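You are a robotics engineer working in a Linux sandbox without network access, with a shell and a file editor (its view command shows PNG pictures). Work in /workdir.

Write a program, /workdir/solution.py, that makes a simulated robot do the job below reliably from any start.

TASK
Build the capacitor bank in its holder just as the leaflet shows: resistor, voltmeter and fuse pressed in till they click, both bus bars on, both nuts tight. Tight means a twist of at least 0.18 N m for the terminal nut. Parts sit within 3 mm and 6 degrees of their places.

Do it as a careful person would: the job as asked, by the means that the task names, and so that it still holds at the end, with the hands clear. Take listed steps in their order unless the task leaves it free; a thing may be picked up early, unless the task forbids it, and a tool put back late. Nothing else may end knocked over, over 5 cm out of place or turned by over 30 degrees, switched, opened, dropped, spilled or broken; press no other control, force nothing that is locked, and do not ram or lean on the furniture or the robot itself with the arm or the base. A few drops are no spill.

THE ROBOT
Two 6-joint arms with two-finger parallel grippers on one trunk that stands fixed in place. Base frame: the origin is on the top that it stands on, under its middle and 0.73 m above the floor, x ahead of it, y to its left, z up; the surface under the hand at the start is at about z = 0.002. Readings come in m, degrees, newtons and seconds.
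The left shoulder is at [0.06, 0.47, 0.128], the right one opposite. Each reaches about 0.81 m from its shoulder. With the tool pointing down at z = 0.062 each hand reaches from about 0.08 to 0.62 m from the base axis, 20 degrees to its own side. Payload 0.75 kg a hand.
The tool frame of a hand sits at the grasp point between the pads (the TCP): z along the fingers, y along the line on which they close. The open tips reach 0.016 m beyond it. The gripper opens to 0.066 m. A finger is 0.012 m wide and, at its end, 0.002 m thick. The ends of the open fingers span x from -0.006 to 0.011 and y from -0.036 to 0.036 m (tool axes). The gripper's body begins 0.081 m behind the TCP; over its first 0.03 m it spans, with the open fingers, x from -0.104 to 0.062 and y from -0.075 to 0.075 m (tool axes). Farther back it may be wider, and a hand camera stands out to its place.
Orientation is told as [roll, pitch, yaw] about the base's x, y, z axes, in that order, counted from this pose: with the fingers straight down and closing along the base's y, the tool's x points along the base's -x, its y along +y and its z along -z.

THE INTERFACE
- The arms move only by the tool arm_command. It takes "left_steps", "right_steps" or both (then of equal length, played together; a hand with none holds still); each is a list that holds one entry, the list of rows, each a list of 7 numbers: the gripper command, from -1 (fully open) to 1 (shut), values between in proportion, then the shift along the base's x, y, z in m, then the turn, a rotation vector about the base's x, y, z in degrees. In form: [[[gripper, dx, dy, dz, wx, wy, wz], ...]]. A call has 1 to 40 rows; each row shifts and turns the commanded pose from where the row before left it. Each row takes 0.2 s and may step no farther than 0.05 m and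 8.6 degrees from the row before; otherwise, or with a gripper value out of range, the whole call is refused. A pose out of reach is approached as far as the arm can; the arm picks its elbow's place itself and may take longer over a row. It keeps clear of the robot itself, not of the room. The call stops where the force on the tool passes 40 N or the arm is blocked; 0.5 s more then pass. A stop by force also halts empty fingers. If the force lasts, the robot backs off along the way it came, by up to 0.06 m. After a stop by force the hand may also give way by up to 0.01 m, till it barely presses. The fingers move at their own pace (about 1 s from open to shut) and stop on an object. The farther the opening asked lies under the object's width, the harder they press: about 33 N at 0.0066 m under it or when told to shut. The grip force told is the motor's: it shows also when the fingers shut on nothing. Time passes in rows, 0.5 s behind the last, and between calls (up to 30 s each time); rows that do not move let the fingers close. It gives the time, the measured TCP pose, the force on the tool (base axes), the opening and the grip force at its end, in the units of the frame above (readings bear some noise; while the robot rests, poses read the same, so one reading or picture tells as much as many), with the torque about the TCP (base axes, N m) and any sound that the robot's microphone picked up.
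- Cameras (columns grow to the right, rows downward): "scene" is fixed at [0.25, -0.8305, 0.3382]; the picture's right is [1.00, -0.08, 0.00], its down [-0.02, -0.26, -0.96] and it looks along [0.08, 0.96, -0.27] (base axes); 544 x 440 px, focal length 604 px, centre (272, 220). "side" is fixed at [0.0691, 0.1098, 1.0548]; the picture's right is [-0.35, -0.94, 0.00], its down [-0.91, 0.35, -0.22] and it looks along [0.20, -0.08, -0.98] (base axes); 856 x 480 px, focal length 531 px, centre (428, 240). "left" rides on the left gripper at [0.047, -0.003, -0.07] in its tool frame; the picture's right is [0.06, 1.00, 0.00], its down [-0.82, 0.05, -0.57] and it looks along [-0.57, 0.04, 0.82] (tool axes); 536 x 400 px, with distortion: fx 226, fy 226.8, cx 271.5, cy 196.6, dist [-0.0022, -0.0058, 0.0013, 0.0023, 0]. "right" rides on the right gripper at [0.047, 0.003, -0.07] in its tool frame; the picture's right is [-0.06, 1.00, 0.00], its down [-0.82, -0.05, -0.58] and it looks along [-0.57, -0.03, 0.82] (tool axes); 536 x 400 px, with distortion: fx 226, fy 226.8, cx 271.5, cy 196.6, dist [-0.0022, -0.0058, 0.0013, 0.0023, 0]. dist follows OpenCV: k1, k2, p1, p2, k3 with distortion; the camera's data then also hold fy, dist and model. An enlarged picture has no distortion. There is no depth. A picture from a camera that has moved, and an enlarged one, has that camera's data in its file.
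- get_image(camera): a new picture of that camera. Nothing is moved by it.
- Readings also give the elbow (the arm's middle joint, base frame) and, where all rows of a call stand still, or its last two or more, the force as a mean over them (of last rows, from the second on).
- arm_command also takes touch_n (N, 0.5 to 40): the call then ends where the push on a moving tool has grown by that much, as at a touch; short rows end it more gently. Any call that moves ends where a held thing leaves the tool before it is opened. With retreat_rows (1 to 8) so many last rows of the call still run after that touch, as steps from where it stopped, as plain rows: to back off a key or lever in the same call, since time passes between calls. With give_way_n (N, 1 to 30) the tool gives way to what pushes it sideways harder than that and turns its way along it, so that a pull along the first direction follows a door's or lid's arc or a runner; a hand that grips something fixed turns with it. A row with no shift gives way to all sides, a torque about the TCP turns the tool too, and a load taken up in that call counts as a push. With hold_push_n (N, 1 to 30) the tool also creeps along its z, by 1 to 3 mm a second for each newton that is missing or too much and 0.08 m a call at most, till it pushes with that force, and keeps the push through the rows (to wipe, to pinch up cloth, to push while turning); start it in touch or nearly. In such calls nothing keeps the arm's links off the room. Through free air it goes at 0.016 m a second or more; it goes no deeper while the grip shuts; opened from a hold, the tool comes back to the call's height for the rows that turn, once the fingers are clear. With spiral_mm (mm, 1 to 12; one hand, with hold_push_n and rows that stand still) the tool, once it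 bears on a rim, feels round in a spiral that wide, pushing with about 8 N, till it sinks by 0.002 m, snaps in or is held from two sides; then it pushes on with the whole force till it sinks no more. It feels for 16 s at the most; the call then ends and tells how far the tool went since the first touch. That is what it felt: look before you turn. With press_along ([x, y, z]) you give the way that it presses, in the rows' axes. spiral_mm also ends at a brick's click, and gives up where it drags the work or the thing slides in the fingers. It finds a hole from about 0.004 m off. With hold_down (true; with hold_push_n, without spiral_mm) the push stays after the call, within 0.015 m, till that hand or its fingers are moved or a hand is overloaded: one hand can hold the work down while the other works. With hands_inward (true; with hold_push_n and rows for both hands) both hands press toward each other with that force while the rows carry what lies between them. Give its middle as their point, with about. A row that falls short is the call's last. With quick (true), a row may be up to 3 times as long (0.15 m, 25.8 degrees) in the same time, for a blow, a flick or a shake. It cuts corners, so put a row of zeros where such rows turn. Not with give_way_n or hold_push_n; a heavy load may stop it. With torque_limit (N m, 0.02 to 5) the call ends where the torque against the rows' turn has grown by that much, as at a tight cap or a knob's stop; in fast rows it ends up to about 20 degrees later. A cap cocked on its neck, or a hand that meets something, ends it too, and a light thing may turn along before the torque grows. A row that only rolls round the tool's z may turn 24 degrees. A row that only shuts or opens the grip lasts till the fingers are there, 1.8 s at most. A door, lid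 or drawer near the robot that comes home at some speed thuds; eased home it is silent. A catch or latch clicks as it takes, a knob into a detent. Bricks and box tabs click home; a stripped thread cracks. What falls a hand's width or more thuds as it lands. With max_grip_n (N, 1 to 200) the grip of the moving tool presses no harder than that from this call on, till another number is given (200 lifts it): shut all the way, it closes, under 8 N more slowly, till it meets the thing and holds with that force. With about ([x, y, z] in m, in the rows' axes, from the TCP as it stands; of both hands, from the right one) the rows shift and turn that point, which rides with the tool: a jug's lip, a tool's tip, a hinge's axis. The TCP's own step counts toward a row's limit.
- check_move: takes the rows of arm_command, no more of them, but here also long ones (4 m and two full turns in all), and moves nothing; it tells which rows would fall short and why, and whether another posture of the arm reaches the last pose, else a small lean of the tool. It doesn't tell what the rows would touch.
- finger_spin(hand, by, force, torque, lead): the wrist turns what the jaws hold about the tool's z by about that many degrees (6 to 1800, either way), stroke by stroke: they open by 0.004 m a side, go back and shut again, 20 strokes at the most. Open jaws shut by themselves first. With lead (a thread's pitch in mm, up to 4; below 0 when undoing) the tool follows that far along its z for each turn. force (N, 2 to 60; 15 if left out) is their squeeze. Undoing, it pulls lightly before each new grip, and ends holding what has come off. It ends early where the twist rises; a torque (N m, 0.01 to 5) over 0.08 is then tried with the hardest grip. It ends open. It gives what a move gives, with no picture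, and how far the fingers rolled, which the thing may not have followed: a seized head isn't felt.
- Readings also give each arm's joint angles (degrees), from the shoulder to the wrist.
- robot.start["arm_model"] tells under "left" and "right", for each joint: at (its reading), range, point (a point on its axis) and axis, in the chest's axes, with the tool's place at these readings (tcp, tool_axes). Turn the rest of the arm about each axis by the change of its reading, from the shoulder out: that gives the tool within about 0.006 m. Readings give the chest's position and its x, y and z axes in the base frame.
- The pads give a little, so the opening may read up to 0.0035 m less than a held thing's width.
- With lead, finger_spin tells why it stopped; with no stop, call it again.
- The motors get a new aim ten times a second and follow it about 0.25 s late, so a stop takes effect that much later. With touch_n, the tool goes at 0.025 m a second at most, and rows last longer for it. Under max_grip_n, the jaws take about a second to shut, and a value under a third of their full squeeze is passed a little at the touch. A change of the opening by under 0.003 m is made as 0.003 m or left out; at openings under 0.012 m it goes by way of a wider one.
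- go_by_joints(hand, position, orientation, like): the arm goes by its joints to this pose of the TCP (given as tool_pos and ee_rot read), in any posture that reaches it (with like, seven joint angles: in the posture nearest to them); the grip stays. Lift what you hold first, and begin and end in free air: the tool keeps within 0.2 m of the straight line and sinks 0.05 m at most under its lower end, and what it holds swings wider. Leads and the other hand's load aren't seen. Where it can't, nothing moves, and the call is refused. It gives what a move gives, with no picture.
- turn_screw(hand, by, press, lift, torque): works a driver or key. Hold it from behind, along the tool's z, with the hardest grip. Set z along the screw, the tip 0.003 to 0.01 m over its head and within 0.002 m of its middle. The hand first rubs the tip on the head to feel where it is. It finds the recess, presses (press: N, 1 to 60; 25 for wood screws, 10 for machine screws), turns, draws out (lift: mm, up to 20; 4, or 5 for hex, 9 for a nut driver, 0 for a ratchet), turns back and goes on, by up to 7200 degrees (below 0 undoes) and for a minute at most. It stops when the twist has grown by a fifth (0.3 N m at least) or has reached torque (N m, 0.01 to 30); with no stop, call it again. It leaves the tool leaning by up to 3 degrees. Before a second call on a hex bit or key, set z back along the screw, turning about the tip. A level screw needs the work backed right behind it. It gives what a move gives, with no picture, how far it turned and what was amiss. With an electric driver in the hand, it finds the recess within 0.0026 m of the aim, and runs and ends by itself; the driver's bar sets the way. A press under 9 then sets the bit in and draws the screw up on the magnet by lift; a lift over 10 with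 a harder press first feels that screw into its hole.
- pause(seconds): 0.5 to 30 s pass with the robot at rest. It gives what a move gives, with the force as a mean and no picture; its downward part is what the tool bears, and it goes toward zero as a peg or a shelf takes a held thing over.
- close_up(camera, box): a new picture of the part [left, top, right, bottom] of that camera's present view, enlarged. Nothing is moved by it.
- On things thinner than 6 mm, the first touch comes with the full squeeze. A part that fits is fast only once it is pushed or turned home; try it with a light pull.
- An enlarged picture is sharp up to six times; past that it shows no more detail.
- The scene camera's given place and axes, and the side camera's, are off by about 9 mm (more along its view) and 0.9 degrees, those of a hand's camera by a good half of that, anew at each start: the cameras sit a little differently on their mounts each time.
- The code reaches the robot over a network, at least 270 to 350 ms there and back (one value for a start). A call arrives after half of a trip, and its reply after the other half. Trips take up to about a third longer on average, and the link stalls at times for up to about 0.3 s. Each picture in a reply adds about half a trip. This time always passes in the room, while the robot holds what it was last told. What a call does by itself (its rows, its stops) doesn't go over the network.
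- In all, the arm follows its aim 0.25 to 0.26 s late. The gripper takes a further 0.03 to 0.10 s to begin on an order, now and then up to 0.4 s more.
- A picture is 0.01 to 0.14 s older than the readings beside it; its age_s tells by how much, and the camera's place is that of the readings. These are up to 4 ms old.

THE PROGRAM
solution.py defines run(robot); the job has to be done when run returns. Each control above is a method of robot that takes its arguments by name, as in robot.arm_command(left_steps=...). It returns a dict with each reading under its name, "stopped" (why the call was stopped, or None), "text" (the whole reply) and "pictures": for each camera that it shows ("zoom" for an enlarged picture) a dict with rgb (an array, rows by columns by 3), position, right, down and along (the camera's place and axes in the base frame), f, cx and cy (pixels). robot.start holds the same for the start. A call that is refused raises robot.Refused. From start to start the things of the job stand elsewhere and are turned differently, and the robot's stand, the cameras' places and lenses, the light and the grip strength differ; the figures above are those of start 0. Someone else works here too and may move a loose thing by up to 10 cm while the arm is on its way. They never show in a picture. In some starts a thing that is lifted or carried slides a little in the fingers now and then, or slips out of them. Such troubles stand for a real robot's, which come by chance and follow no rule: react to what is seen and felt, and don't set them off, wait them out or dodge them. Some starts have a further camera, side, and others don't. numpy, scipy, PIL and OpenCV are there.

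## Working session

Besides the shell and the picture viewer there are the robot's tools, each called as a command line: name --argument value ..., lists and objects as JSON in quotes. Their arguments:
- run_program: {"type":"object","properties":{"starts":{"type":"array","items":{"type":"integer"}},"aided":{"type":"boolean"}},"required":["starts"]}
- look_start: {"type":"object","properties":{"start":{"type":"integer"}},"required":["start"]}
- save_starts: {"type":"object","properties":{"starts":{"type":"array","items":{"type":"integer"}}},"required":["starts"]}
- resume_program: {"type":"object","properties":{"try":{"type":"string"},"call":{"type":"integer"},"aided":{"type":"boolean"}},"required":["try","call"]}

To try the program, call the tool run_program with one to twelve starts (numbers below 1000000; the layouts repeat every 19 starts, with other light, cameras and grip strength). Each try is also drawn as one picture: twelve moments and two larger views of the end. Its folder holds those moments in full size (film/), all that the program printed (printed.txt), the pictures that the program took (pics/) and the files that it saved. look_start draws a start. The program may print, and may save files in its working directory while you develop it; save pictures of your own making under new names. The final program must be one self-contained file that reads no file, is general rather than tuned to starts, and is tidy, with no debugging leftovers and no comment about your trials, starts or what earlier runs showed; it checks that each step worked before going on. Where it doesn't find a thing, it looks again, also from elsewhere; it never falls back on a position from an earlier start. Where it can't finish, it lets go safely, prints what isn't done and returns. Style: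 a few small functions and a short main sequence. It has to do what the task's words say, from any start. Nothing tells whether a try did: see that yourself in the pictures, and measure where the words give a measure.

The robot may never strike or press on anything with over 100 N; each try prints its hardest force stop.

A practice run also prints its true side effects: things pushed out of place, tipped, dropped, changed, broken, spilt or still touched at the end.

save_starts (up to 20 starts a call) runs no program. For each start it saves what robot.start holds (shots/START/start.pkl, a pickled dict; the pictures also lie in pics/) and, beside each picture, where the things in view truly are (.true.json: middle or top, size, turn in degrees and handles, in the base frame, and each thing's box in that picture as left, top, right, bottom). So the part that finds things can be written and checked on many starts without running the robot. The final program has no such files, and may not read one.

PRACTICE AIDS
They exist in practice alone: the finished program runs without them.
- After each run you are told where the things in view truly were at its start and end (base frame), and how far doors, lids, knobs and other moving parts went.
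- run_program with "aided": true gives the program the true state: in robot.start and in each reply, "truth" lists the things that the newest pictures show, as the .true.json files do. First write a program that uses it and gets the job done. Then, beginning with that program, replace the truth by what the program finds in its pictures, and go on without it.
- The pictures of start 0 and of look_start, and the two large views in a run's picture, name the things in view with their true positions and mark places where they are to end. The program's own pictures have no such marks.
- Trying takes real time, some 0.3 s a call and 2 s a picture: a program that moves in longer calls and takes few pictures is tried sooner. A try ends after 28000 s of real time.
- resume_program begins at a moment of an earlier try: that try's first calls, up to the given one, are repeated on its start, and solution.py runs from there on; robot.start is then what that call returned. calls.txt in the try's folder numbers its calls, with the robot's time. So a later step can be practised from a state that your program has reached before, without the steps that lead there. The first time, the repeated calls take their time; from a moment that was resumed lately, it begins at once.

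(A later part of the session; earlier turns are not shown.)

```bash
cd /workdir; cat src/s8_finder.py
```

```text
# ---------------------------------------------------------------- finding the parts

ON_TABLE = [4 * MM] * 3 + [2.5 * DEG] * 3
SEEN = 0.55


def evidence(colours, paint):
    """How much each colour looks like this paint."""
    if paint == "black":
        return -colours[..., 2] - 0.5 * norm(colours[..., :2])
    a, b = PAINT_FEATURES[paint][:2] / norm(PAINT_FEATURES[paint][:2])
    return colours[..., :2] @ (a, b) - 1.5 * np.abs(colours[..., :2] @ (-b, a))


def has_its_colour(view, kind, T, scene, leeway=28):
    """Whether the picture has the part's main hue, to within so many degrees, where the part should be."""
    pixels = view.project(carry(T, lattice(kind.middle - kind.size / 2, kind.middle + kind.size / 2, 0.004)))
    paints, _, owners = view.cast(pixels, [(kind.shape, T)] + scene)
    pixels = pixels[(paints == kind.paint) & (owners == 0) & view.inside(pixels)]
    if kind.paint == "black" or not len(pixels):
        return len(pixels) > 0
    colour = sample(view.features, pixels).mean((0, 1))
    return norm(colour[:2]) > 0.035 and abs(wrapped(heading(colour) - heading(PAINT_FEATURES[kind.paint]))) < leeway


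def uncovered(view, scene):
    """Which pixels show none of the known things, the holder's plate and rings apart."""
    mask = np.ones(view.rgb.shape[:2], np.uint8)
    for shape, T in scene:
        for paint, corners, _ in shape.solids:
            if paint not in ("plate", "wall", "rim"):
                cv2.fillConvexPoly(mask, cv2.convexHull(view.project(carry(T, corners)).astype(np.int32)), 0)
    return cv2.erode(mask, np.ones((5, 5), np.uint8))


def spots(view, kind, scene, allowed, most):
    """Where on the table patches of the part's paint and size stand out: (point, yaws to try)."""
    step = 2 * MM
    colours, seen, places = from_above(view, kind.level, step)
    seen *= cv2.remap(uncovered(view, scene), view.project(places).astype(np.float32), None, cv2.INTER_NEAREST)
    length, width = kind.size[:2] / step
    like = np.where(seen > 0, evidence(colours, kind.paint), -1).astype(np.float32)
    like = cv2.morphologyEx(like, cv2.MORPH_CLOSE, np.ones((int(0.8 * width) | 1,) * 2, np.uint8))
    like = cv2.morphologyEx(like + 2 - 2 * seen, cv2.MORPH_TOPHAT, np.ones((int(width + 16) | 1,) * 2, np.uint8))
    like = 0.15 * np.tanh(like / 0.15) * seen
    best, turns = np.zeros_like(like), np.zeros_like(like)
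    cells = np.stack(np.meshgrid(*[np.arange(-int(length / 2) - 4, int(length / 2) + 5)] * 2, 0, indexing="ij"), -1)
    for yaw in range(0, 180, 3) if kind.is_long else [0]:
        x, y, _ = np.abs(np.moveaxis(carry(spin("z", -yaw), cells[:, :, 0]), -1, 0))
        core = (x < length / 2) & (y < width / 2) if kind.is_long else np.hypot(x, y) < (length + width) / 4
        flank = cv2.dilate(core.astype(np.uint8), np.ones((7, 7), np.uint8)) > core
        match = cv2.filter2D(like, -1, core / core.sum() - 0.5 * flank / flank.sum(), borderType=cv2.BORDER_CONSTANT)
        best, turns = np.maximum(best, match), np.where(match > best, yaw, turns)
    steep = view.camera[2, 3] > 0.7 * norm(places[..., :2] - view.camera[:2, 3])
    best *= allowed(places) & steep
    for _ in range(most):
        cell = np.unravel_index(best.argmax(), best.shape)
        if best[cell] > 0.02:
            yield places[cell], turns[cell] + np.array([0, 180]) if kind.is_long else np.array(ROUND)
        best[norm(places - places[cell]) < 0.012 + kind.size[0] / 2] = 0


def likest(view, kind, guesses, scene, reach):
    """These poses, each shifted by up to reach (m) to explain the colours best, with their correlations, best first."""
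    corners = [view.project(carry(T, kind.shape.corners)) for T in guesses]
    middle = carry(guesses[0], kind.middle)
    per_mm = view.scale(middle) * MM
    cell = max(1, per_mm * (1.5 if kind.is_long or kind.name == "can" else 0.7))
    low = np.min(corners, (0, 1)) - 7 * per_mm
    mask = np.zeros((((np.max(corners, (0, 1)) + 7 * per_mm - low) / cell).astype(int) + 1)[::-1], np.uint8)
    cv2.fillConvexPoly(mask, cv2.convexHull(((np.vstack(corners) - low) / cell).astype(np.int32)), 1)
    mask = cv2.dilate(mask, np.ones((int(10 * per_mm / cell) | 1,) * 2, np.uint8))
    pixels = np.argwhere(mask)[:, ::-1] * cell + low
    inside = view.inside(pixels)
    free = uncovered(view, scene)[tuple(pixels[inside].astype(int).T[::-1])] > 0
    if free.sum() < 0.5 * len(pixels):
        return [(guesses[0], 0.0)]
    pixels = pixels[inside][free]
    steps = np.arange(-round(reach / MM * per_mm / cell), round(reach / MM * per_mm / cell) + 1) * cell
    shifts = np.array(list(itertools.product(steps, steps)))
    seen = sample(view.features, pixels + shifts[:, None])
    paints = np.array([view.cast(pixels, [(kind.shape, T)])[0] for T in guesses])
    drawn = np.tile(np.median(seen[len(shifts) // 2][(paints == "").mean(0) > 0.5], 0), paints.shape + (1,))
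    for paint in {solid[0] for solid in kind.shape.solids}:
        drawn[paints == paint] = PAINT_FEATURES[paint]
    seen, drawn = ((a - a.mean(1, keepdims=True)).reshape(len(a), -1) for a in (seen, drawn))
    match = (drawn @ seen.T) / (norm(drawn)[:, None] * norm(seen) + 1e-9)
    moves = view.on_level(view.project(middle) + shifts[match.argmax(1)], middle[2]) - middle
    return [(pose(moves[k]) @ guesses[k], match[k].max()) for k in np.argsort(-match.max(1), kind="stable")]


def resting(kind, point, yaws, rests):
    """The poses of a part that rests with its middle over this point of a level surface."""
    poses = np.array([spin("z", yaw) @ rest for rest in rests
                      for yaw in (yaws[:1] if kind.any_yaw and abs(rest[2, 2]) > 0.9 else yaws)])
    poses[:, :3, 3] += point - carry(poses, kind.middle) * (1, 1, 0)
    return poses


def guess_pose(bench, view, kind, point, yaws, scene):
    """How a part of this kind may lie near the point: poses and their correlations, best first."""
    rests = kind.all_rests if bench.is_upset else kind.rests
    guesses = resting(kind, np.r_[point[:2], bench.floor(point)], yaws, rests)
    return likest(view, kind, guesses, scene, 0.005 + 0.2 * min(kind.size[0], 0.05))


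def settle(view, kind, T, scene):
    """A part that rests at about this pose, fitted to the picture: its pose and found share."""
    return locate(view, kind.shape, levelled(T), pose(carry(T, kind.middle)), 0.01, 3 if kind.is_long else 20,
                  ON_TABLE, scene)


def likeliest(view, kind, guesses, scene):
    """Of these (pose, merit), the best when the found share of its outline is added: pose, merit and share."""
    fits = [(*settle(view, kind, T, scene), match) for T, match in guesses]
    T, share, match = max(fits, key=lambda found: found[1] + found[2])
    return T, match, share


def viewpoint(bench, kind, T):
    """An arm and its joint angles for a clear, slanting look at a part; long parts are seen from their side."""
    middle, tilts = carry(T, kind.middle), np.array([-35, -20, 0, 35])
    backs = np.array([pose((-0.015, 0, -0.125 / np.cos(tilt * DEG))) for tilt in tilts])
    tools = (pose(middle) @ spin("z", ROUND)[:, None] @ spin("y", tilts) @ DOWN @ backs).reshape(-1, 4, 4)
    eyes = carry(tools, bench.arms[0].mount[:3, 3])
    sights = (eyes - middle) / norm(eyes - middle)[:, None]
    cost = np.abs(np.arccos(sights[:, 2]) - 0.35)
    if kind.is_long or kind.name == "resistor":
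        cost = 5 * (0.45 - np.abs(np.cross(sights, T[:3, 0])[:, 2])).clip(0) - np.abs(tools[:, :3, 1] @ T[:3, 0])
    obstacles = bench.obstacles()
    sight_lines = middle + sights[:, None] * np.arange(0.02, 0.12, 0.01)[:, None]
    cost += 2 * np.exp(-clearance(sight_lines, obstacles).clip(-0.005) / 0.01)
    cost += 10 * np.exp(-clearance(carry(tools, hand_points(FULL_OPENING)), obstacles) / 0.008)
    cost += sum(np.exp(-norm(eyes - eye) / 0.04) for eye in bench.failed_looks)
    options = []
    for arm in bench.arms:
        joints = joints_for(arm.shoulder, tools)
        effort = np.abs(joints - arm.joints).max(1) / 300 + 0.3 * is_parked(arm)
        options += zip(np.where(arm.margins(joints).min(1) > 0, cost + effort, np.inf), [arm] * len(tools), joints)
    return min(options, key=lambda option: option[0])


def close_look(bench, kind, T):
    """A picture of what lies at this pose, taken from near by, and the known things that may hide it."""
    cost, arm, joints = viewpoint(bench, kind, T)
    if cost > 8:
        raise Trouble(f"the {kind.name} cannot be seen from near by")
    travel(bench, arm, joints, hand_points(arm.open_to(FULL_OPENING)))
    around_it = carry(T, kind.middle) + lattice(-np.ones(3), np.ones(3), 2) * (0.012 + kind.size.max() / 2)
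    return arm.view(around_it), bench.scene() + [arm.fingers()]


def examine(bench, kind, T):
    """Take a close look at what may be a part, and note it if it is one."""
    view, scene = close_look(bench, kind, T)
    middle = carry(T, kind.middle)
    near = spots(view, kind, scene, lambda p: norm(p - middle) < 0.13, 1) if kind.is_long else [(middle, np.array(ROUND))]
    for point, yaws in near:
        T = likeliest(view, kind, guess_pose(bench, view, kind, point, yaws, scene)[:1 + 3 * bench.is_upset], scene)[0]
        lookalikes = likest(view, kind, T @ kind.lookalikes, scene, 0.001)
        T, match, share = likeliest(view, kind, lookalikes if kind.is_long else lookalikes[:1], scene)
        if share > max(0.7, 1.2 - match) and has_its_colour(view, kind, T, scene, 28 if bench.is_own(point) else 13):
            return bench.note(kind, T)
    bench.failed_looks.append(view.camera[:3, 3])


def place_seen(bench, view, goal, others):
    """Where this picture shows a place of the holder."""
    holder, share, _ = fit([view], HOLDER, bench.holder, [2 * MM] * 3 + [0.5 * DEG] * 3, 0.003, others)
    return holder @ inv(bench.holder) @ goal if share > 0.5 else goal


def look_into(bench, kind, goal):
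    """Look whether a part stands in or on this place; notes and returns it if so."""
    view, scene = close_look(bench, kind, goal)
    seen = place_seen(bench, view, goal, scene[1:] + [(kind.shape, goal)])
    guesses = [(seen, 0.05), (raised(seen, 0.7 * kind.entry), 0)]
    guesses += [(seen @ flip, 0) for flip in kind.lookalikes[1:] if kind.is_long]
    T, _, share = likeliest(view, kind, guesses, scene)
    if share > SEEN and has_its_colour(view, kind, T, scene):
        return bench.note(kind, goal @ inv(seen) @ T)
    bench.failed_looks.append(view.camera[:3, 3])


def overlook(bench, arm, joints):
    """A wide picture from there, and the fingers in it."""
    travel(bench, arm, joints, hand_points(arm.open_to(FULL_OPENING)))
    return arm.view(), arm.fingers()


def glimpses(bench, kind, views, radius):
    """Poses at which these pictures may show a part of this kind, the likeliest first.

    Beyond the job's own stretch of the table, only this radius around the place of a lost part counts.
    """
    def allowed(places):
        x, y = places[..., 0], places[..., 1] - bench.holder[1, 3]
        strayed = bench.lost is not None and norm((places - bench.lost)[..., :2]) < radius
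        return (x > 0.03) & (x < np.where(np.abs(y) < 0.11, LEAFLET_FOOT, 0.6)) & (bench.is_own(places) | strayed)

    found = []
    for view, fingers in views:
        scene = bench.scene() + [fingers]
        for point, yaws in spots(view, kind, scene, allowed, 2 + len(kind.places)):
            T, match = guess_pose(bench, view, kind, point, yaws, scene)[0]
            T, share, _ = fit([view], kind.shape, T, ON_TABLE, 0.004, scene)
            if match + share > 1 and match > 0.3:
                found.append((match + share + bench.is_own(point), T))
    return [T for _, T in sorted(found, key=lambda f: -f[0])]


def searches(bench):
    """Rounds of looks: first around the place where a part was lost, then over the whole table in several ways."""
    def over(x, y, roll=0):
        arm = bench.arms[int(y < 0)]
        return arm, arm.reachable(flat(x, y, 0.27, roll) @ DOWN)

    if bench.lost is not None:
        arm = bench.arms[int(bench.lost[1] < 0)]
        yield [(arm, aimed(arm, bench.lost * (1, 1, 0), 0.27, 0, 0, roll)) for roll in (-45, 45)]
    for rows in (((0.11, 0.2), (0.28, 0.2), (0.44, 0.18)), ((0.44, 0.3), (0.36, 0.06), (0.2, 0.08), (0.22, 0.36))):
        yield [over(x, side * y) for side in (1, -1) for x, y in rows[::side]]
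    yield [over(x, side * y, -side * 90) for side in (1, -1) for x in (0.18, 0.4) for y in (0.04, 0.2, 0.38)]


def search_views(bench, kind, views, radius):
    """Examine what these pictures suggest, till no part of this kind is missing."""
    tried = []
    for T in glimpses(bench, kind, views, radius):
        middle = carry(T, kind.middle)
        known = [distances(middle, (p.pose @ pose(p.kind.middle), p.kind.size / 2, False)) < 0.003 for p in bench.parts]
        if kind in bench.missing() and not any(known + [norm(middle - point) < 0.015 for point in tried]):
            tried.append(middle)
            with contextlib.suppress(Trouble):
                examine(bench, kind, T)


def find_parts(bench):
    """Look till every part is known, or every way of looking has been tried."""
    for kind in bench.missing():
        for goal in bench.free_places(kind).values():
            if bench.lost is not None and norm((carry(goal, kind.middle) - bench.lost)[:2]) < 0.025:
                look_into(bench, kind, goal)
    for count, looks in enumerate(searches(bench)):
        views = [overlook(bench, arm, joints) for arm, joints in looks if bench.missing()]
        for kind in sorted(bench.missing(), key=lambda kind: -kind.size.max()):
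            search_views(bench, kind, views, 0.13 + 0.08 * count)
    bench.lost = None
```

```bash
cd /workdir; cat src/s9_handling.py src/sa_assembly.py
```

```text
# ---------------------------------------------------------------- picking up, carrying and setting down

TRAVEL_HEIGHT = 0.105
IN_HAND = np.array([(3 * MM, MM, 3 * MM), (2 * DEG, 4 * DEG, 2 * DEG)])
TIPS = PAD_TIP + lattice((-0.004, -0.01, 0), (0.004, 0.01, 0), 0.02)


class Lost(Trouble):
    """The part is not where it should be."""


def aloft(arm, tool, points):
    """Joint angles over this pose at which all these points of the tool are at the height for travel."""
    for _ in range(2):
        tool = raised(tool, max(TRAVEL_HEIGHT - carry(tool, points)[:, 2].min(), 0))
        joints = arm.reachable(tool)
        tool = tool_at(arm.shoulder, joints)
    return joints


def travel(bench, arm, end, points, without=None):
    """Go up, then over to these joint angles on the first way that keeps these points of the tool clear."""
    def room(way):
        joints = np.vstack([np.linspace(a, b, 12) for a, b in zip(way, way[1:])])
        return clearance(carry(tool_at(arm.shoulder, joints), points), obstacles, most=0.015).min()

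    park(bench.arms[arm is bench.arms[0]])
    start, obstacles = aloft(arm, arm.tool, points), bench.obstacles(without)
    higher = [arm.reachable(raised(tool_at(arm.shoulder, joints), 0.04)) for joints in (start, end)]
    ways = [[start, end], [start, *higher, end]]
    for x, y in ((0.28, 0.15), (0.24, 0.25), (0.3, 0.05)):
        turning = arm.reachable(pose((x, y * np.sign(arm.shoulder[1]), 0.18)) @ DOWN)
        ways.append([start, np.r_[turning[:5], start[5] + turning[0] - start[0]].clip(*arm.limits),
                     np.r_[turning[:5], end[5] + turning[0] - end[0]].clip(*arm.limits), end])
    arm.follow(max(ways, key=room), pace=0.03)


def come_down(arm, target, points, height):
    """Go to this height over the target, ending with a sinking elbow and the shoulder at rest."""
    arm.follow([arm.reachable(raised(target, height + 0.018)), arm.poised(target, points, height + 0.007),
                arm.poised(target, points, height)], rest=1, pace=0.012)
    arm.relax(slice(2))


def close_in(arm, target, points, height, within):
    """Go in short steps to this height over the target, till the points are lined up with it."""
    for _ in range(9):
        beside, over = arm.miss(target, points)
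        if -2 * MM < over - height < 1.5 * MM and beside < within:
            return
        arm.trim(raised(target, max(min(over, height), over - 0.004, height - MM)), points)
    beside, over = arm.miss(target, points)
    if beside > 0.005 or over > height + 0.005:
        raise Trouble("something is in the hand's way")


def push(arm, target, points, effort, step):
    """Sink toward the target and past it till it clicks, or the hand has fallen short by the effort (m) in all."""
    clicks, short = arm.clicks, 0
    for _ in range(20):
        short = max(short + arm.trim(raised(target, max(arm.miss(target, points)[1] - step, -0.012)), points), 0)
        if short > effort or arm.clicks > clicks or arm.reply["stopped"]:
            break
    arm.relax()
    return arm.clicks > clicks


def look_at(arm, bench, part):
    """Fit a part anew from where the hand is; returns how far (m) it lies from where it was thought to."""
    kind = part.kind
    T, share = settle(arm.view(carry(part.pose, kind.surround)), kind, part.pose, bench.scene(part) + [arm.fingers()])
    if share < SEEN:
        raise Lost(f"the {kind.name} is not where it was")
    part.pose, before = T, part.middle
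    return norm(part.middle - before)


def grip(move):
    move.part.is_touched = True
    move.arm.set_opening(0)
    if abs(move.arm.opening + 0.001 - move.width) > 0.004:
        raise Lost(f"the fingers missed the {move.part.kind.name}")


def take(bench, move):
    """Look at the part twice on the way down, and grip it."""
    arm, part = move.arm, move.part
    hand = hand_points(arm.open_to(approach_opening(move.width)))
    travel(bench, arm, aloft(arm, part.pose @ move.grasp @ pose((0, 0, -0.07)), hand), hand, part)
    if look_at(arm, bench, part) > 0.008:
        raise Trouble(f"the {part.kind.name} has moved")
    arm.follow([arm.reachable(part.pose @ move.grasp @ pose((0, 0, -0.045)))])
    look_at(arm, bench, part)
    target = part.pose @ move.grasp
    come_down(arm, target, TIPS, 0.007)
    close_in(arm, target, TIPS, 0, 1.3 * MM)
    grip(move)
    part.held = inv(arm.tool) @ part.pose


def is_holding(move):
    return move.part.held is not None and move.arm.opening > move.width - 0.008


def check_hold(move):
    """See how the part lies in the fingers now; it can slide and turn along their faces."""
    arm, part, kind = move.arm, move.part, move.part.kind
    if not is_holding(move):
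        raise Lost(f"the {kind.name} slipped out of the fingers")
    slid = twist(part.held @ move.grasp) * (1, 0, 1, 0, 1, 0)
    held = pose(slid[:3], slid[3:]) @ inv(move.grasp)
    view, spread = arm.view(carry(arm.tool @ held, kind.surround)), np.sqrt(IN_HAND ** 2 @ held[:3, :3] ** 2).ravel()
    faces = arm.tool @ pose(PAD_TIP / 2) @ ON_SIDE
    T, share = locate(view, kind.shape, arm.tool @ held, faces, 0.009, 20, spread, [arm.fingers()])
    if share < 0.45:
        raise Trouble(f"the {kind.name} is not seen in the hand")
    part.held = inv(arm.tool) @ T


def carry_to(bench, move, goal):
    arm, part = move.arm, move.part
    points = np.vstack([hand_points(arm.opening), carry(part.held, part.kind.bounds)])
    travel(bench, arm, aloft(arm, goal @ inv(part.held), points), points, part)


def bring(bench, move):
    """Lift the part and carry it over its goal, with a look at it before and after."""
    move.arm.follow([move.arm.reachable(raised(move.arm.tool, 0.025))], pace=0.01)
    check_hold(move)
    carry_to(bench, move, move.goal)
    check_hold(move)


def let_go(move):
    """Open and draw back."""
    arm, part = move.arm, move.part
    if part.held is not None:
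        part.pose, part.held = arm.tool @ part.held, None
    arm.set_opening(min(move.width + 0.01, FULL_OPENING))
    arm.follow([arm.reachable(arm.tool @ pose((0, 0, -0.045)))], pace=0.012)


def set_down(move, goal):
    arm, part = move.arm, move.part
    target, points = goal @ inv(part.held), carry(part.held, part.kind.bounds)
    come_down(arm, target, points, 0.012)
    close_in(arm, target, points, 0.004, 0.004)
    push(arm, target, points, 0.006, 0.0035)
    let_go(move)


# ---------------------------------------------------------------- fitting the parts into the holder

CLICKING = ("resistor", "voltmeter", "fuse")
NUDGES = np.array([(0, 0, 0), (0, 0, 0), (1.5, 0, 0), (-1.5, 0, 0), (0, 1.5, 0), (0, -1.5, 0)]) * MM
STROKE = 155
TWIST_SEATED, TWIST_ENOUGH, TWIST_SOUGHT = 0.12, 0.24, 0.29


def line_up(bench, move):
    """Hover over the place and look at the part and the holder; returns where the place is seen."""
    arm, part = move.arm, move.part
    come_down(arm, move.goal @ inv(part.held), carry(part.held, part.kind.foot), part.kind.entry + 0.015)
    check_hold(move)
    slid = twist(part.held @ move.grasp)
    if norm(slid[3:]) > (4 if part.kind.name == "nut" else 20) * DEG:
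        raise Trouble(f"the {part.kind.name} has turned in the fingers")
    view = arm.view(carry(move.goal, lattice((-0.07, -0.07, 0), (0.07, 0.07, 0), 1)))
    others = bench.scene(part)[1:] + [arm.fingers(), (part.kind.shape, arm.tool @ part.held)]
    return place_seen(bench, view, move.goal, others)


def press(move, goal):
    """Push the held part straight down into this place; returns whether it went in."""
    arm, kind = move.arm, move.part.kind
    target, points = goal @ inv(move.part.held), carry(move.part.held, kind.foot)
    if kind.name in CLICKING:
        return push(arm, target, points, 0.032, 0.005)
    push(arm, target, points, 0.007, 0.005)
    return arm.miss(target, points)[1] < (kind.entry + MM if kind.name == "nut" else 0.004)


def insert(bench, move):
    """Bring the gripped part into its place, a little to one side or the other if it catches; returns that place."""
    arm, part, kind = move.arm, move.part, move.part.kind
    below = raised(levelled(part.pose), move.goal[2, 3] - part.pose[2, 3])
    if bench.entered_place(part) == move.place and press(move, below):
        return below
    bring(bench, move)
    for nudge in NUDGES:
        goal = pose(nudge) @ line_up(bench, move)
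        close_in(arm, goal @ inv(part.held), carry(part.held, kind.foot), kind.entry + 0.002, 0.8 * MM)
        if press(move, goal):
            return goal
    raise Trouble(f"the {kind.name} does not go into its place")


def grip_again(move, goal):
    """Let the nut go, roll the hand back and take the nut anew."""
    arm = move.arm
    arm.relax()
    arm.set_opening(move.width + 0.01)
    arm.roll(-STROKE, 22)
    yaw = heading((inv(goal) @ arm.tool @ inv(move.grasp))[:, 0])
    close_in(arm, goal @ spin("z", yaw) @ move.grasp, TIPS, 0.002, 2 * MM)
    grip(move)


def wring(arm):
    """Turn on by degrees till the twist is reached or the fingers begin to slide off.

    Returns the least twist once the slack is taken up, and the greatest.
    """
    start, twists = arm.tool[:2, 3], []
    for _ in range(9):
        arm.roll(arm.joints[5] + 4, 2, rest=3)
        twists.append(arm.reply[arm.name + "_moment"][2])
        if twists[-1] >= TWIST_SOUGHT or norm(arm.tool[:2, 3] - start) > 2 * MM:
            break
    return min(twists[1:] or twists), max(twists)


def screw_on(move, goal):
    """Run the nut down its stud, stroke by stroke, till it has borne the twist in three grips."""
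    arm, proofs, seated = move.arm, 0, False
    move.part.pose, move.part.held = goal, None
    for _ in range(26):
        if seated:
            least, greatest = wring(arm)
            seated = least > TWIST_SEATED
            proofs = proofs + (greatest > TWIST_ENOUGH) if seated else 0
            if proofs == 3:
                return arm.relax()
        else:
            arm.roll(STROKE, 10, torque_limit=TWIST_SEATED)
            seated = bool(arm.reply["stopped"])
        grip_again(move, goal)
    raise Trouble("the nut does not get tight")


def fit_in(bench, move):
    """Put the part into its place, and see that it stays there."""
    arm, kind, clicks = move.arm, move.part.kind, move.arm.clicks
    take(bench, move)
    goal = insert(bench, move)
    if kind.name == "nut":
        screw_on(move, goal)
    let_go(move)
    part = move.part
    if kind.name not in CLICKING:
        bench.forget(part)
        part = look_into(bench, kind, move.goal)
        if part is None:
            raise Lost(f"the {kind.name} is not seen in its place")
    if arm.clicks <= clicks if kind.name in CLICKING else carry(inv(move.goal) @ part.pose, kind.foot)[:, 2].max() > 0.0045:
        raise Trouble(f"the {kind.name} does not sit in its place")
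    part.pose, part.place = move.goal, move.place


def put_aside(bench, move):
    """Set the part down at a stop on its way, and see how it stands there."""
    part, was_upright = move.part, move.part.pose[2, 2] > 0.9
    take(bench, move)
    bring(bench, move)
    set_down(move, move.goal)
    look_at(move.arm, bench, part)
    if bench.is_upset and not was_upright:
        bench.forget(part)
        examine(bench, part.kind, part.pose)


def recover(bench, move, is_lost):
    """After a trouble, put back what is still held, open the fingers, and note what is no longer known."""
    part = move.part
    bench.mishaps += [part.pose @ move.grasp, move.goal @ move.grasp]
    with contextlib.suppress(Trouble):
        if is_holding(move):
            carry_to(bench, move, part.pose)
    with contextlib.suppress(Trouble):
        if is_holding(move):
            set_down(move, part.pose)
    is_lost = is_lost or part.held is not None
    with contextlib.suppress(Trouble):
        if move.arm.grip > 0.99:
            let_go(move)
    if is_lost:
        bench.is_upset |= part.is_touched
        bench.forget(part)


def install(bench, kind):
    """Fill one place of this kind, trying anew after each trouble; what lies on the holder is taken first."""
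    to_fill, misses = len(bench.free_places(kind)), 0
    for _ in range(16):
        if bench.lost is not None or not bench.loose(kind):
            with contextlib.suppress(Trouble):
                find_parts(bench)
        moves = [move for move in (plan(bench, part) for part in bench.loose(kind)) if move.cost < np.inf]
        if not moves and misses:
            raise Trouble(f"no {kind.name} is found within reach")
        if not moves:
            bench.is_upset, misses = True, 1
            continue
        move = min(moves, key=lambda m: (-bench.floor(m.part.middle), m.cost))
        try:
            move.part.is_touched = False
            (put_aside if move.place is None else fit_in)(bench, move)
        except (Trouble, move.arm.robot.Refused) as trouble:
            print("trying again:", trouble)
            recover(bench, move, isinstance(trouble, Lost))
        if len(bench.free_places(kind)) < to_fill:
            return
    raise Trouble(f"the {kind.name} could not be fitted")


def run(robot):
    arms = [Arm(robot, name) for name in ("left", "right")]
    to_do = [kind for kind in KINDS.values() for _ in kind.places]
    try:
        for arm in arms:
            park(arm)
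        bench = Bench(arms, calibrate(arms))
        while to_do:
            install(bench, to_do[0])
            to_do.pop(0)
        print("The capacitor bank is built.")
    except (Trouble, robot.Refused) as trouble:
        print(f"Stopped, as {trouble}. Not fitted:", ", ".join(kind.name for kind in to_do))
    for arm in arms:
        with contextlib.suppress(Trouble, robot.Refused):
            park(arm)
```

```bash
cd /workdir; cat dev/harness.py dev/t_full.py dev/drops.py dev/truthpose.py; ls runs | tail -40; ls bak dev
```

```text
import pickle,time,glob,os,re,sys,traceback
np.set_printoptions(precision=1,suppress=True,linewidth=200)
LOG=open('log.txt','w',buffering=1)
def log(*a): print(f'[{SPY.n:3d} {SPY.t:6.1f}]',*a,file=LOG)
def six(T): t=twist(T); return np.r_[t[:3]*1000,t[3:]/DEG]
class Spy:
    def __init__(s): s.n=0; s.t=0; s.truth=[]; s.pic=0; s.known={}
    def bind(s,robot): s.robot=robot; s.start=robot.start; s.Refused=robot.Refused; s.t=robot.start['t']; s.truth=robot.start.get('truth',[]); s.watch(); return s
    def watch(s):
        for t in s.truth:
            if 'centre' in t and t['name'] not in('leaflet',):
                old=s.known.setdefault(t['name'],[]); c=np.array(t['centre']); key=(c,t['yaw'],t.get('tilt'))
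                if not any(norm(o[0]-c)<.0025 and abs(wrapped(o[1]-t['yaw']))<6 for o in old):
                    old.append(key)
                    if s.t>105 and c[2]<.06 and not QUIET[0]: log('      TRUTH',t['name'],c*1000,t['yaw'],t.get('tilt'))
    def __getattr__(s,name):
        def call(**k):
            r=getattr(s.robot,name)(**k); s.n+=1; s.t=r.get('t',s.t); s.last=r
            if r.get('truth'): s.truth=r['truth']; s.watch()
            extra=[l for l in r['text'].splitlines() if not re.match(r'\s*(t:|(left|right)_(tool_pos|ee_rot|contact_force|moment|grip_width|finger_force|joint angles|elbow|mean force)|chest|truth|.*joints allow a turn)',l)]
            if name not in('close_up','get_image') and (r.get('stopped') or name!='arm_command' or len(extra)>0 or re.search('click|thud|sound|crack|heard',r['text'])): log('   *',name,r.get('stopped'),' / '.join(extra)[:600])
            return r
        return call
SPY=Spy()
def draw_fit(view,shape,T,others):
    img=view.rgb.copy(); e=outline(view,shape,T,list(others))
    if len(e[0]):
        off,st,px,n=find_edges(view,T,e,3)
        for p,s,o in zip(px,st,off): cv2.circle(img,tuple(p.round().astype(int).tolist()),1,(0,255,0) if s>0.5 and abs(o)<1.5 else (255,0,255),-1)
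    return img
QUIET=[True]
def keep(view,shape,T,out,share,others,who,**more):
    name=next((k for k,v in SHAPES.items() if v is shape),'holder')
    os.makedirs('fits',exist_ok=True); f=f'fits/{SPY.n:03d}_{name[:5].replace(' ','_')}'
    while os.path.exists(f+'.pkl'): f+='x'
    cv2.imwrite(f+'.jpg',draw_fit(view,shape,out,others)[:,:,::-1])
    v=view; pickle.dump(dict(f=v.f,c=v.centre,cam=v.camera,name=name,T=T,out=out,share=share,who=who,png=cv2.imencode('.png',v.rgb)[1],others=[(next((k for k,q in SHAPES.items() if q is sh),'holder' if sh is HOLDER else round(2000*sh.solids[0][1][:,1].__abs__().min()+1.5,1)),P) for sh,P in others],**more),open(f+'.pkl','wb'))
    log(f'  fit {who} {name} share {share:.2f} moved',six(inv(T)@out),'at',out[:3,3]*1000)
def caller():
    f=sys._getframe(2)
    while f.f_code.co_name in('settle','<listcomp>','<genexpr>','likeliest','identify'): f=f.f_back
    return f.f_code.co_name
_fit=fit
def fit(views,shape,T,spread,reach,others=(),prior=None):
    out=_fit(views,shape,T,spread,reach,others,prior)
    if not QUIET[0] and caller()=='place_seen': keep(views[0],shape,T,out[0],out[1],others,'place_seen')
    return out
_loc=locate
def locate(view,shape,T,plane,reach,degrees,spread,others):
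    out=_loc(view,shape,T,plane,reach,degrees,spread,others); keep(view,shape,T,out[0],out[1],others,caller(),plane=plane,spread=spread); return out
_trim=Arm.trim
def trim(self,target,points):
    r=_trim(self,target,points); g=(carry(self.tool,points)-carry(target,points))*1000
    lag=(carry(tool_at(self.shoulder,self.aim),points)-carry(tool_at(self.shoulder,self.read),points)).mean(0)*1000
    log('    trim miss',g.mean(0),f'max {norm(g[:,:2]).max():.1f} rot',six(self.tool@inv(target))[3:],'z',round(carry(self.tool,points)[:,2].min()*1000,1),'lag',lag,'F',np.array(self.reply[self.name+'_contact_force']),f'short {r*1000:.1f}'); return r
Arm.trim=trim
_so=Arm.set_opening
def set_opening(self,o):
    T=self.tool; _so(self,o); log(f'    opening {o*1000:.0f} -> {self.opening*1000:.1f} force',self.reply[self.name+'_finger_force'],'tool moved',six(inv(T)@self.tool))
Arm.set_opening=set_opening
def checkpoint(label,arms,bench,**more):
    st=dict(arms=[{k:v for k,v in a.__dict__.items() if k not in('robot','reply')} for a in arms],holder=bench.holder,parts=[(p.kind.name,{k:v for k,v in p.__dict__.items() if k!='kind'}) for p in bench.parts],n=SPY.n,more=more,lost=bench.lost,upset=bench.is_upset,mishaps=bench.mishaps)
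    os.makedirs('ckpt',exist_ok=True); pickle.dump(st,open(f'ckpt/{SPY.n}.pkl','wb')); log('CHECKPOINT',label,'call',SPY.n)
def restore(robot):
    if robot.start['t']<5: return None
    path=open('/workdir/dev/resume.txt').read().split()[0]; st=pickle.load(open(path,'rb')); arms=[]
    for d in st['arms']:
        a=Arm.__new__(Arm); a.__dict__.update(d); a.__dict__.setdefault('clicks',0); a.robot=robot; a.reply=robot.start; arms.append(a)
    b=Bench(arms,st['holder'])
    for name,d in st['parts']:
        p=Part(KINDS[name],None); p.__dict__.update(d); b.parts.append(p)
    b.lost=st.get('lost'); b.is_upset=st.get('upset',False); b.mishaps=st.get('mishaps',[])
    SPY.n=st['n']; return arms,b,st['more']
def lean(T): return round(np.degrees(np.arccos(min(1,-T[2,2])))*(1 if T[2,0]<0 else -1))
def describe(m): return f'{m.part.kind.name} cost {m.cost:.1f} {m.arm.name} lean {lean(m.part.pose@m.grasp)}>{lean(m.goal@m.grasp)} width {m.width*1000:.0f} from {m.part.middle*1000} to {m.goal[:3,3]*1000} place {m.place}'
def true_of(part):
    ts=[truth_part(t) for t in SPY.truth if NAMES.get(t['name'])==part.kind.name]
    if ts:
        t=min(ts,key=lambda t:norm(t.middle-part.middle)); return t.middle*1000,[(x['yaw'],x['tilt']) for x in SPY.truth if 'centre' in x and norm(np.array(x['centre'])-t.middle)<1e-4]
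_ex=examine
def examine(bench,kind,T):
    n=len(bench.parts); _ex(bench,kind,T); ok=len(bench.parts)>n
    log('EXAMINE',kind.name,carry(T,kind.middle)*1000,'->',*((bench.parts[-1].middle*1000,round(heading(bench.parts[-1].pose[:,2 if kind.name=='fuse' else 0])),bench.parts[-1].pose[2,:3],true_of(bench.parts[-1])) if ok else ['NO']))
_lk=likest
def likest(*a):
    r=_lk(*a)
    if sys._getframe(2).f_code.co_name!='glimpses': log('  likest',[round(float(m),3) for _,m in r[:6]])
    return r
_gl=glimpses
def glimpses(bench,kind,*a):
    r=_gl(bench,kind,*a); log('GLIMPSES',kind.name,' '.join(f'({T[0,3]:.2f},{T[1,3]:.2f})' for T in r)); return r
_hc=has_its_colour
def has_its_colour(*a):
    r=_hc(*a)
    if not r: log('  WRONG COLOUR')
    return r
_li=look_into
def look_into(bench,kind,goal):
    p=_li(bench,kind,goal); log('INTO',kind.name,*((six(inv(goal)@p.pose),'foot %.1f'%(1000*carry(inv(goal)@p.pose,kind.foot)[:,2].max()),true_of(p)) if p else ['NOT SEEN'])); return p
def logged(step):
    def wrapper(bench,m):
        checkpoint(m.part.kind.name,bench.arms,bench); log('MOVE',describe(m))
        try: step(bench,m)
        except Exception as e:
            log('TROUBLE',repr(e),'hand',m.arm.tool[:3,3]*1000,'opening',m.arm.opening,'truth',true_of(m.part)); raise
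        log('RESULT',six(inv(m.goal)@m.part.pose),true_of(m.part),'goal',carry(m.goal,m.part.kind.middle)*1000)
    return wrapper
put_aside,fit_in=logged(put_aside),logged(fit_in)
_fp=find_parts
def find_parts(bench):
    QUIET[0]=False; checkpoint('find',bench.arms,bench); _fp(bench); log('MISSING',[k.name for k in bench.missing()])
_ch=check_hold
def check_hold(m):
    _ch(m); log('held',six(m.part.held@m.grasp),m.arm.opening)
_pu=push
def push(arm,target,points,*a):
    r=_pu(arm,target,points,*a); log('  pushed',r,np.array(arm.miss(target,points))*1000); return r
_ro=Arm.roll
def roll(self,*a,**k):
    _ro(self,*a,**k); log('    roll',a,self.tool[:3,3]*1000,'j6 %.1f'%self.joints[5],'M',self.reply[self.name+'_moment'][2],self.opening,[(t['centre'][2],t['yaw']) for t in SPY.truth if t['name']=='terminal nut' and norm(np.array(t['centre'])-self.tool[:3,3])<.04])
Arm.roll=roll
_run=run
def run(robot):
    global calibrate,Bench,Arm,install
    robot=SPY.bind(robot); st=restore(robot); t0=time.process_time()
    try:
        if not st: return _run(robot)
        arms,bench,more=st; QUIET[0]=False
        try:
            for kind in KINDS.values():
                while bench.free_places(kind): install(bench,kind)
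        except Trouble as e: print('GAVE UP',e)
        for a in arms: park(a)
    finally:
        import resource; log('END cpu',round(time.process_time()-t0),'rss',resource.getrusage(0).ru_maxrss//1000)

RNG=[None]; DROPPED=set(); DROP_P=0.25; DROP_KINDS=list(KINDS)
_ct=carry_to
def carry_to(bench,move,goal):
    arm,kind=move.arm,move.part.kind
    if RNG[0] is None: RNG[0]=np.random.default_rng(int(abs(bench.holder[1,3])*1e7))
    rng=RNG[0]
    if sys._getframe(1).f_code.co_name=='bring' and kind.name in DROP_KINDS and kind.name not in DROPPED and rng.random()<DROP_P:
        DROPPED.add(kind.name); u=rng.uniform(0.1,0.99); _f=Arm.follow
        def follow(self,path,rest=2,pace=.04):
            if self is not arm: return _f(self,path,rest,pace)
            way=[self.joints]+list(path); k=u*(len(way)-1); i=int(k)
            _f(self,way[1:i+1]+[way[i]+(k-i)*(way[i+1]-way[i])],0,pace)
            self.set_opening(min(self.opening+.006,.066)); self.set_opening(0)
            log('INDUCED DROP',kind.name,round(u,2),self.tool[:3,3]*1000); print('induced drop',kind.name); raise Trouble('induced drop')
        Arm.follow=follow
        try: _ct(bench,move,goal)
        finally: Arm.follow=_f
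    _ct(bench,move,goal)
NAMES={'can capacitor':'can','red bus bar':'red bar','black bus bar':'black bar','terminal nut':'nut','voltmeter':'voltmeter','bleed resistor':'resistor','fuse cartridge':'fuse'}
def truth_part(t):
    kind=KINDS[NAMES[t['name']]]; yaw=t['yaw']; R=np.eye(4)
    if 'bar' in kind.name: yaw+=180
    if t.get('tilt',0)>60:
        R=spin('x',90)
        if kind.name=='fuse': yaw+=90
    T=spin('z',yaw)@R
    T[:3,3]=np.array(t['centre'])-carry(T,kind.middle)
    return Part(kind,T)
017_start7
018_start0
018_start2
019_start0
020_start0
021_start0
021_start13
022_start0
023_start0
024_start100
024_start101
024_start102
024_start103
024_start104
024_start105
024_start106
024_start107
024_start108
024_start109
025_start110
025_start111
025_start112
025_start113
025_start114
025_start115
025_start116
025_start117
025_start118
025_start119
026_start110
027_start120
027_start121
027_start122
027_start123
027_start124
027_start125
027_start126
027_start127
027_start128
027_start130
bak:
src_1126
src_1230
src_1245
src_1445
src_1450
src_1510
src_1630

dev:
HH.pkl
P.pkl
PP.pkl
__pycache__
b0.py
b1.py
b2.py
b3.py
build.py
c1.py
c2.py
c3.py
c4.py
calib.py
coarse.py
core.py
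data.py
dims.py
dims2.py
drops.py
ed.py
f1.py
f2.py
fing.py
fits.py
fr.py
harness.py
hcal.pkl
hcal.py
hcal2.py
hold.py
kin.pkl
kin0.py
kin1.pkl
kin1.py
kin2.py
kinlib.py
l2.py
lay.py
m1.py
m2.py
obs.pkl
p1.py
p10.py
p11.py
p12.py
p13.py
p14.py
p15.py
p16.py
p2.py
p3.py
p4.py
p5.py
p6.py
p7.py
p8.py
p9.py
parts.pkl
parts.py
pl.py
pobs.pkl
q1.py
q2.py
resume.txt
sheet.py
sv.py
t_a.py
t_b.py
t_c.py
t_ctl.py
t_full.py
t_hand.py
t_n.py
t_n2.py
t_n3.py
t_noise.py
t_survey.py
t_twist.py
truthpose.py
v.py
vp.py
x.py
```

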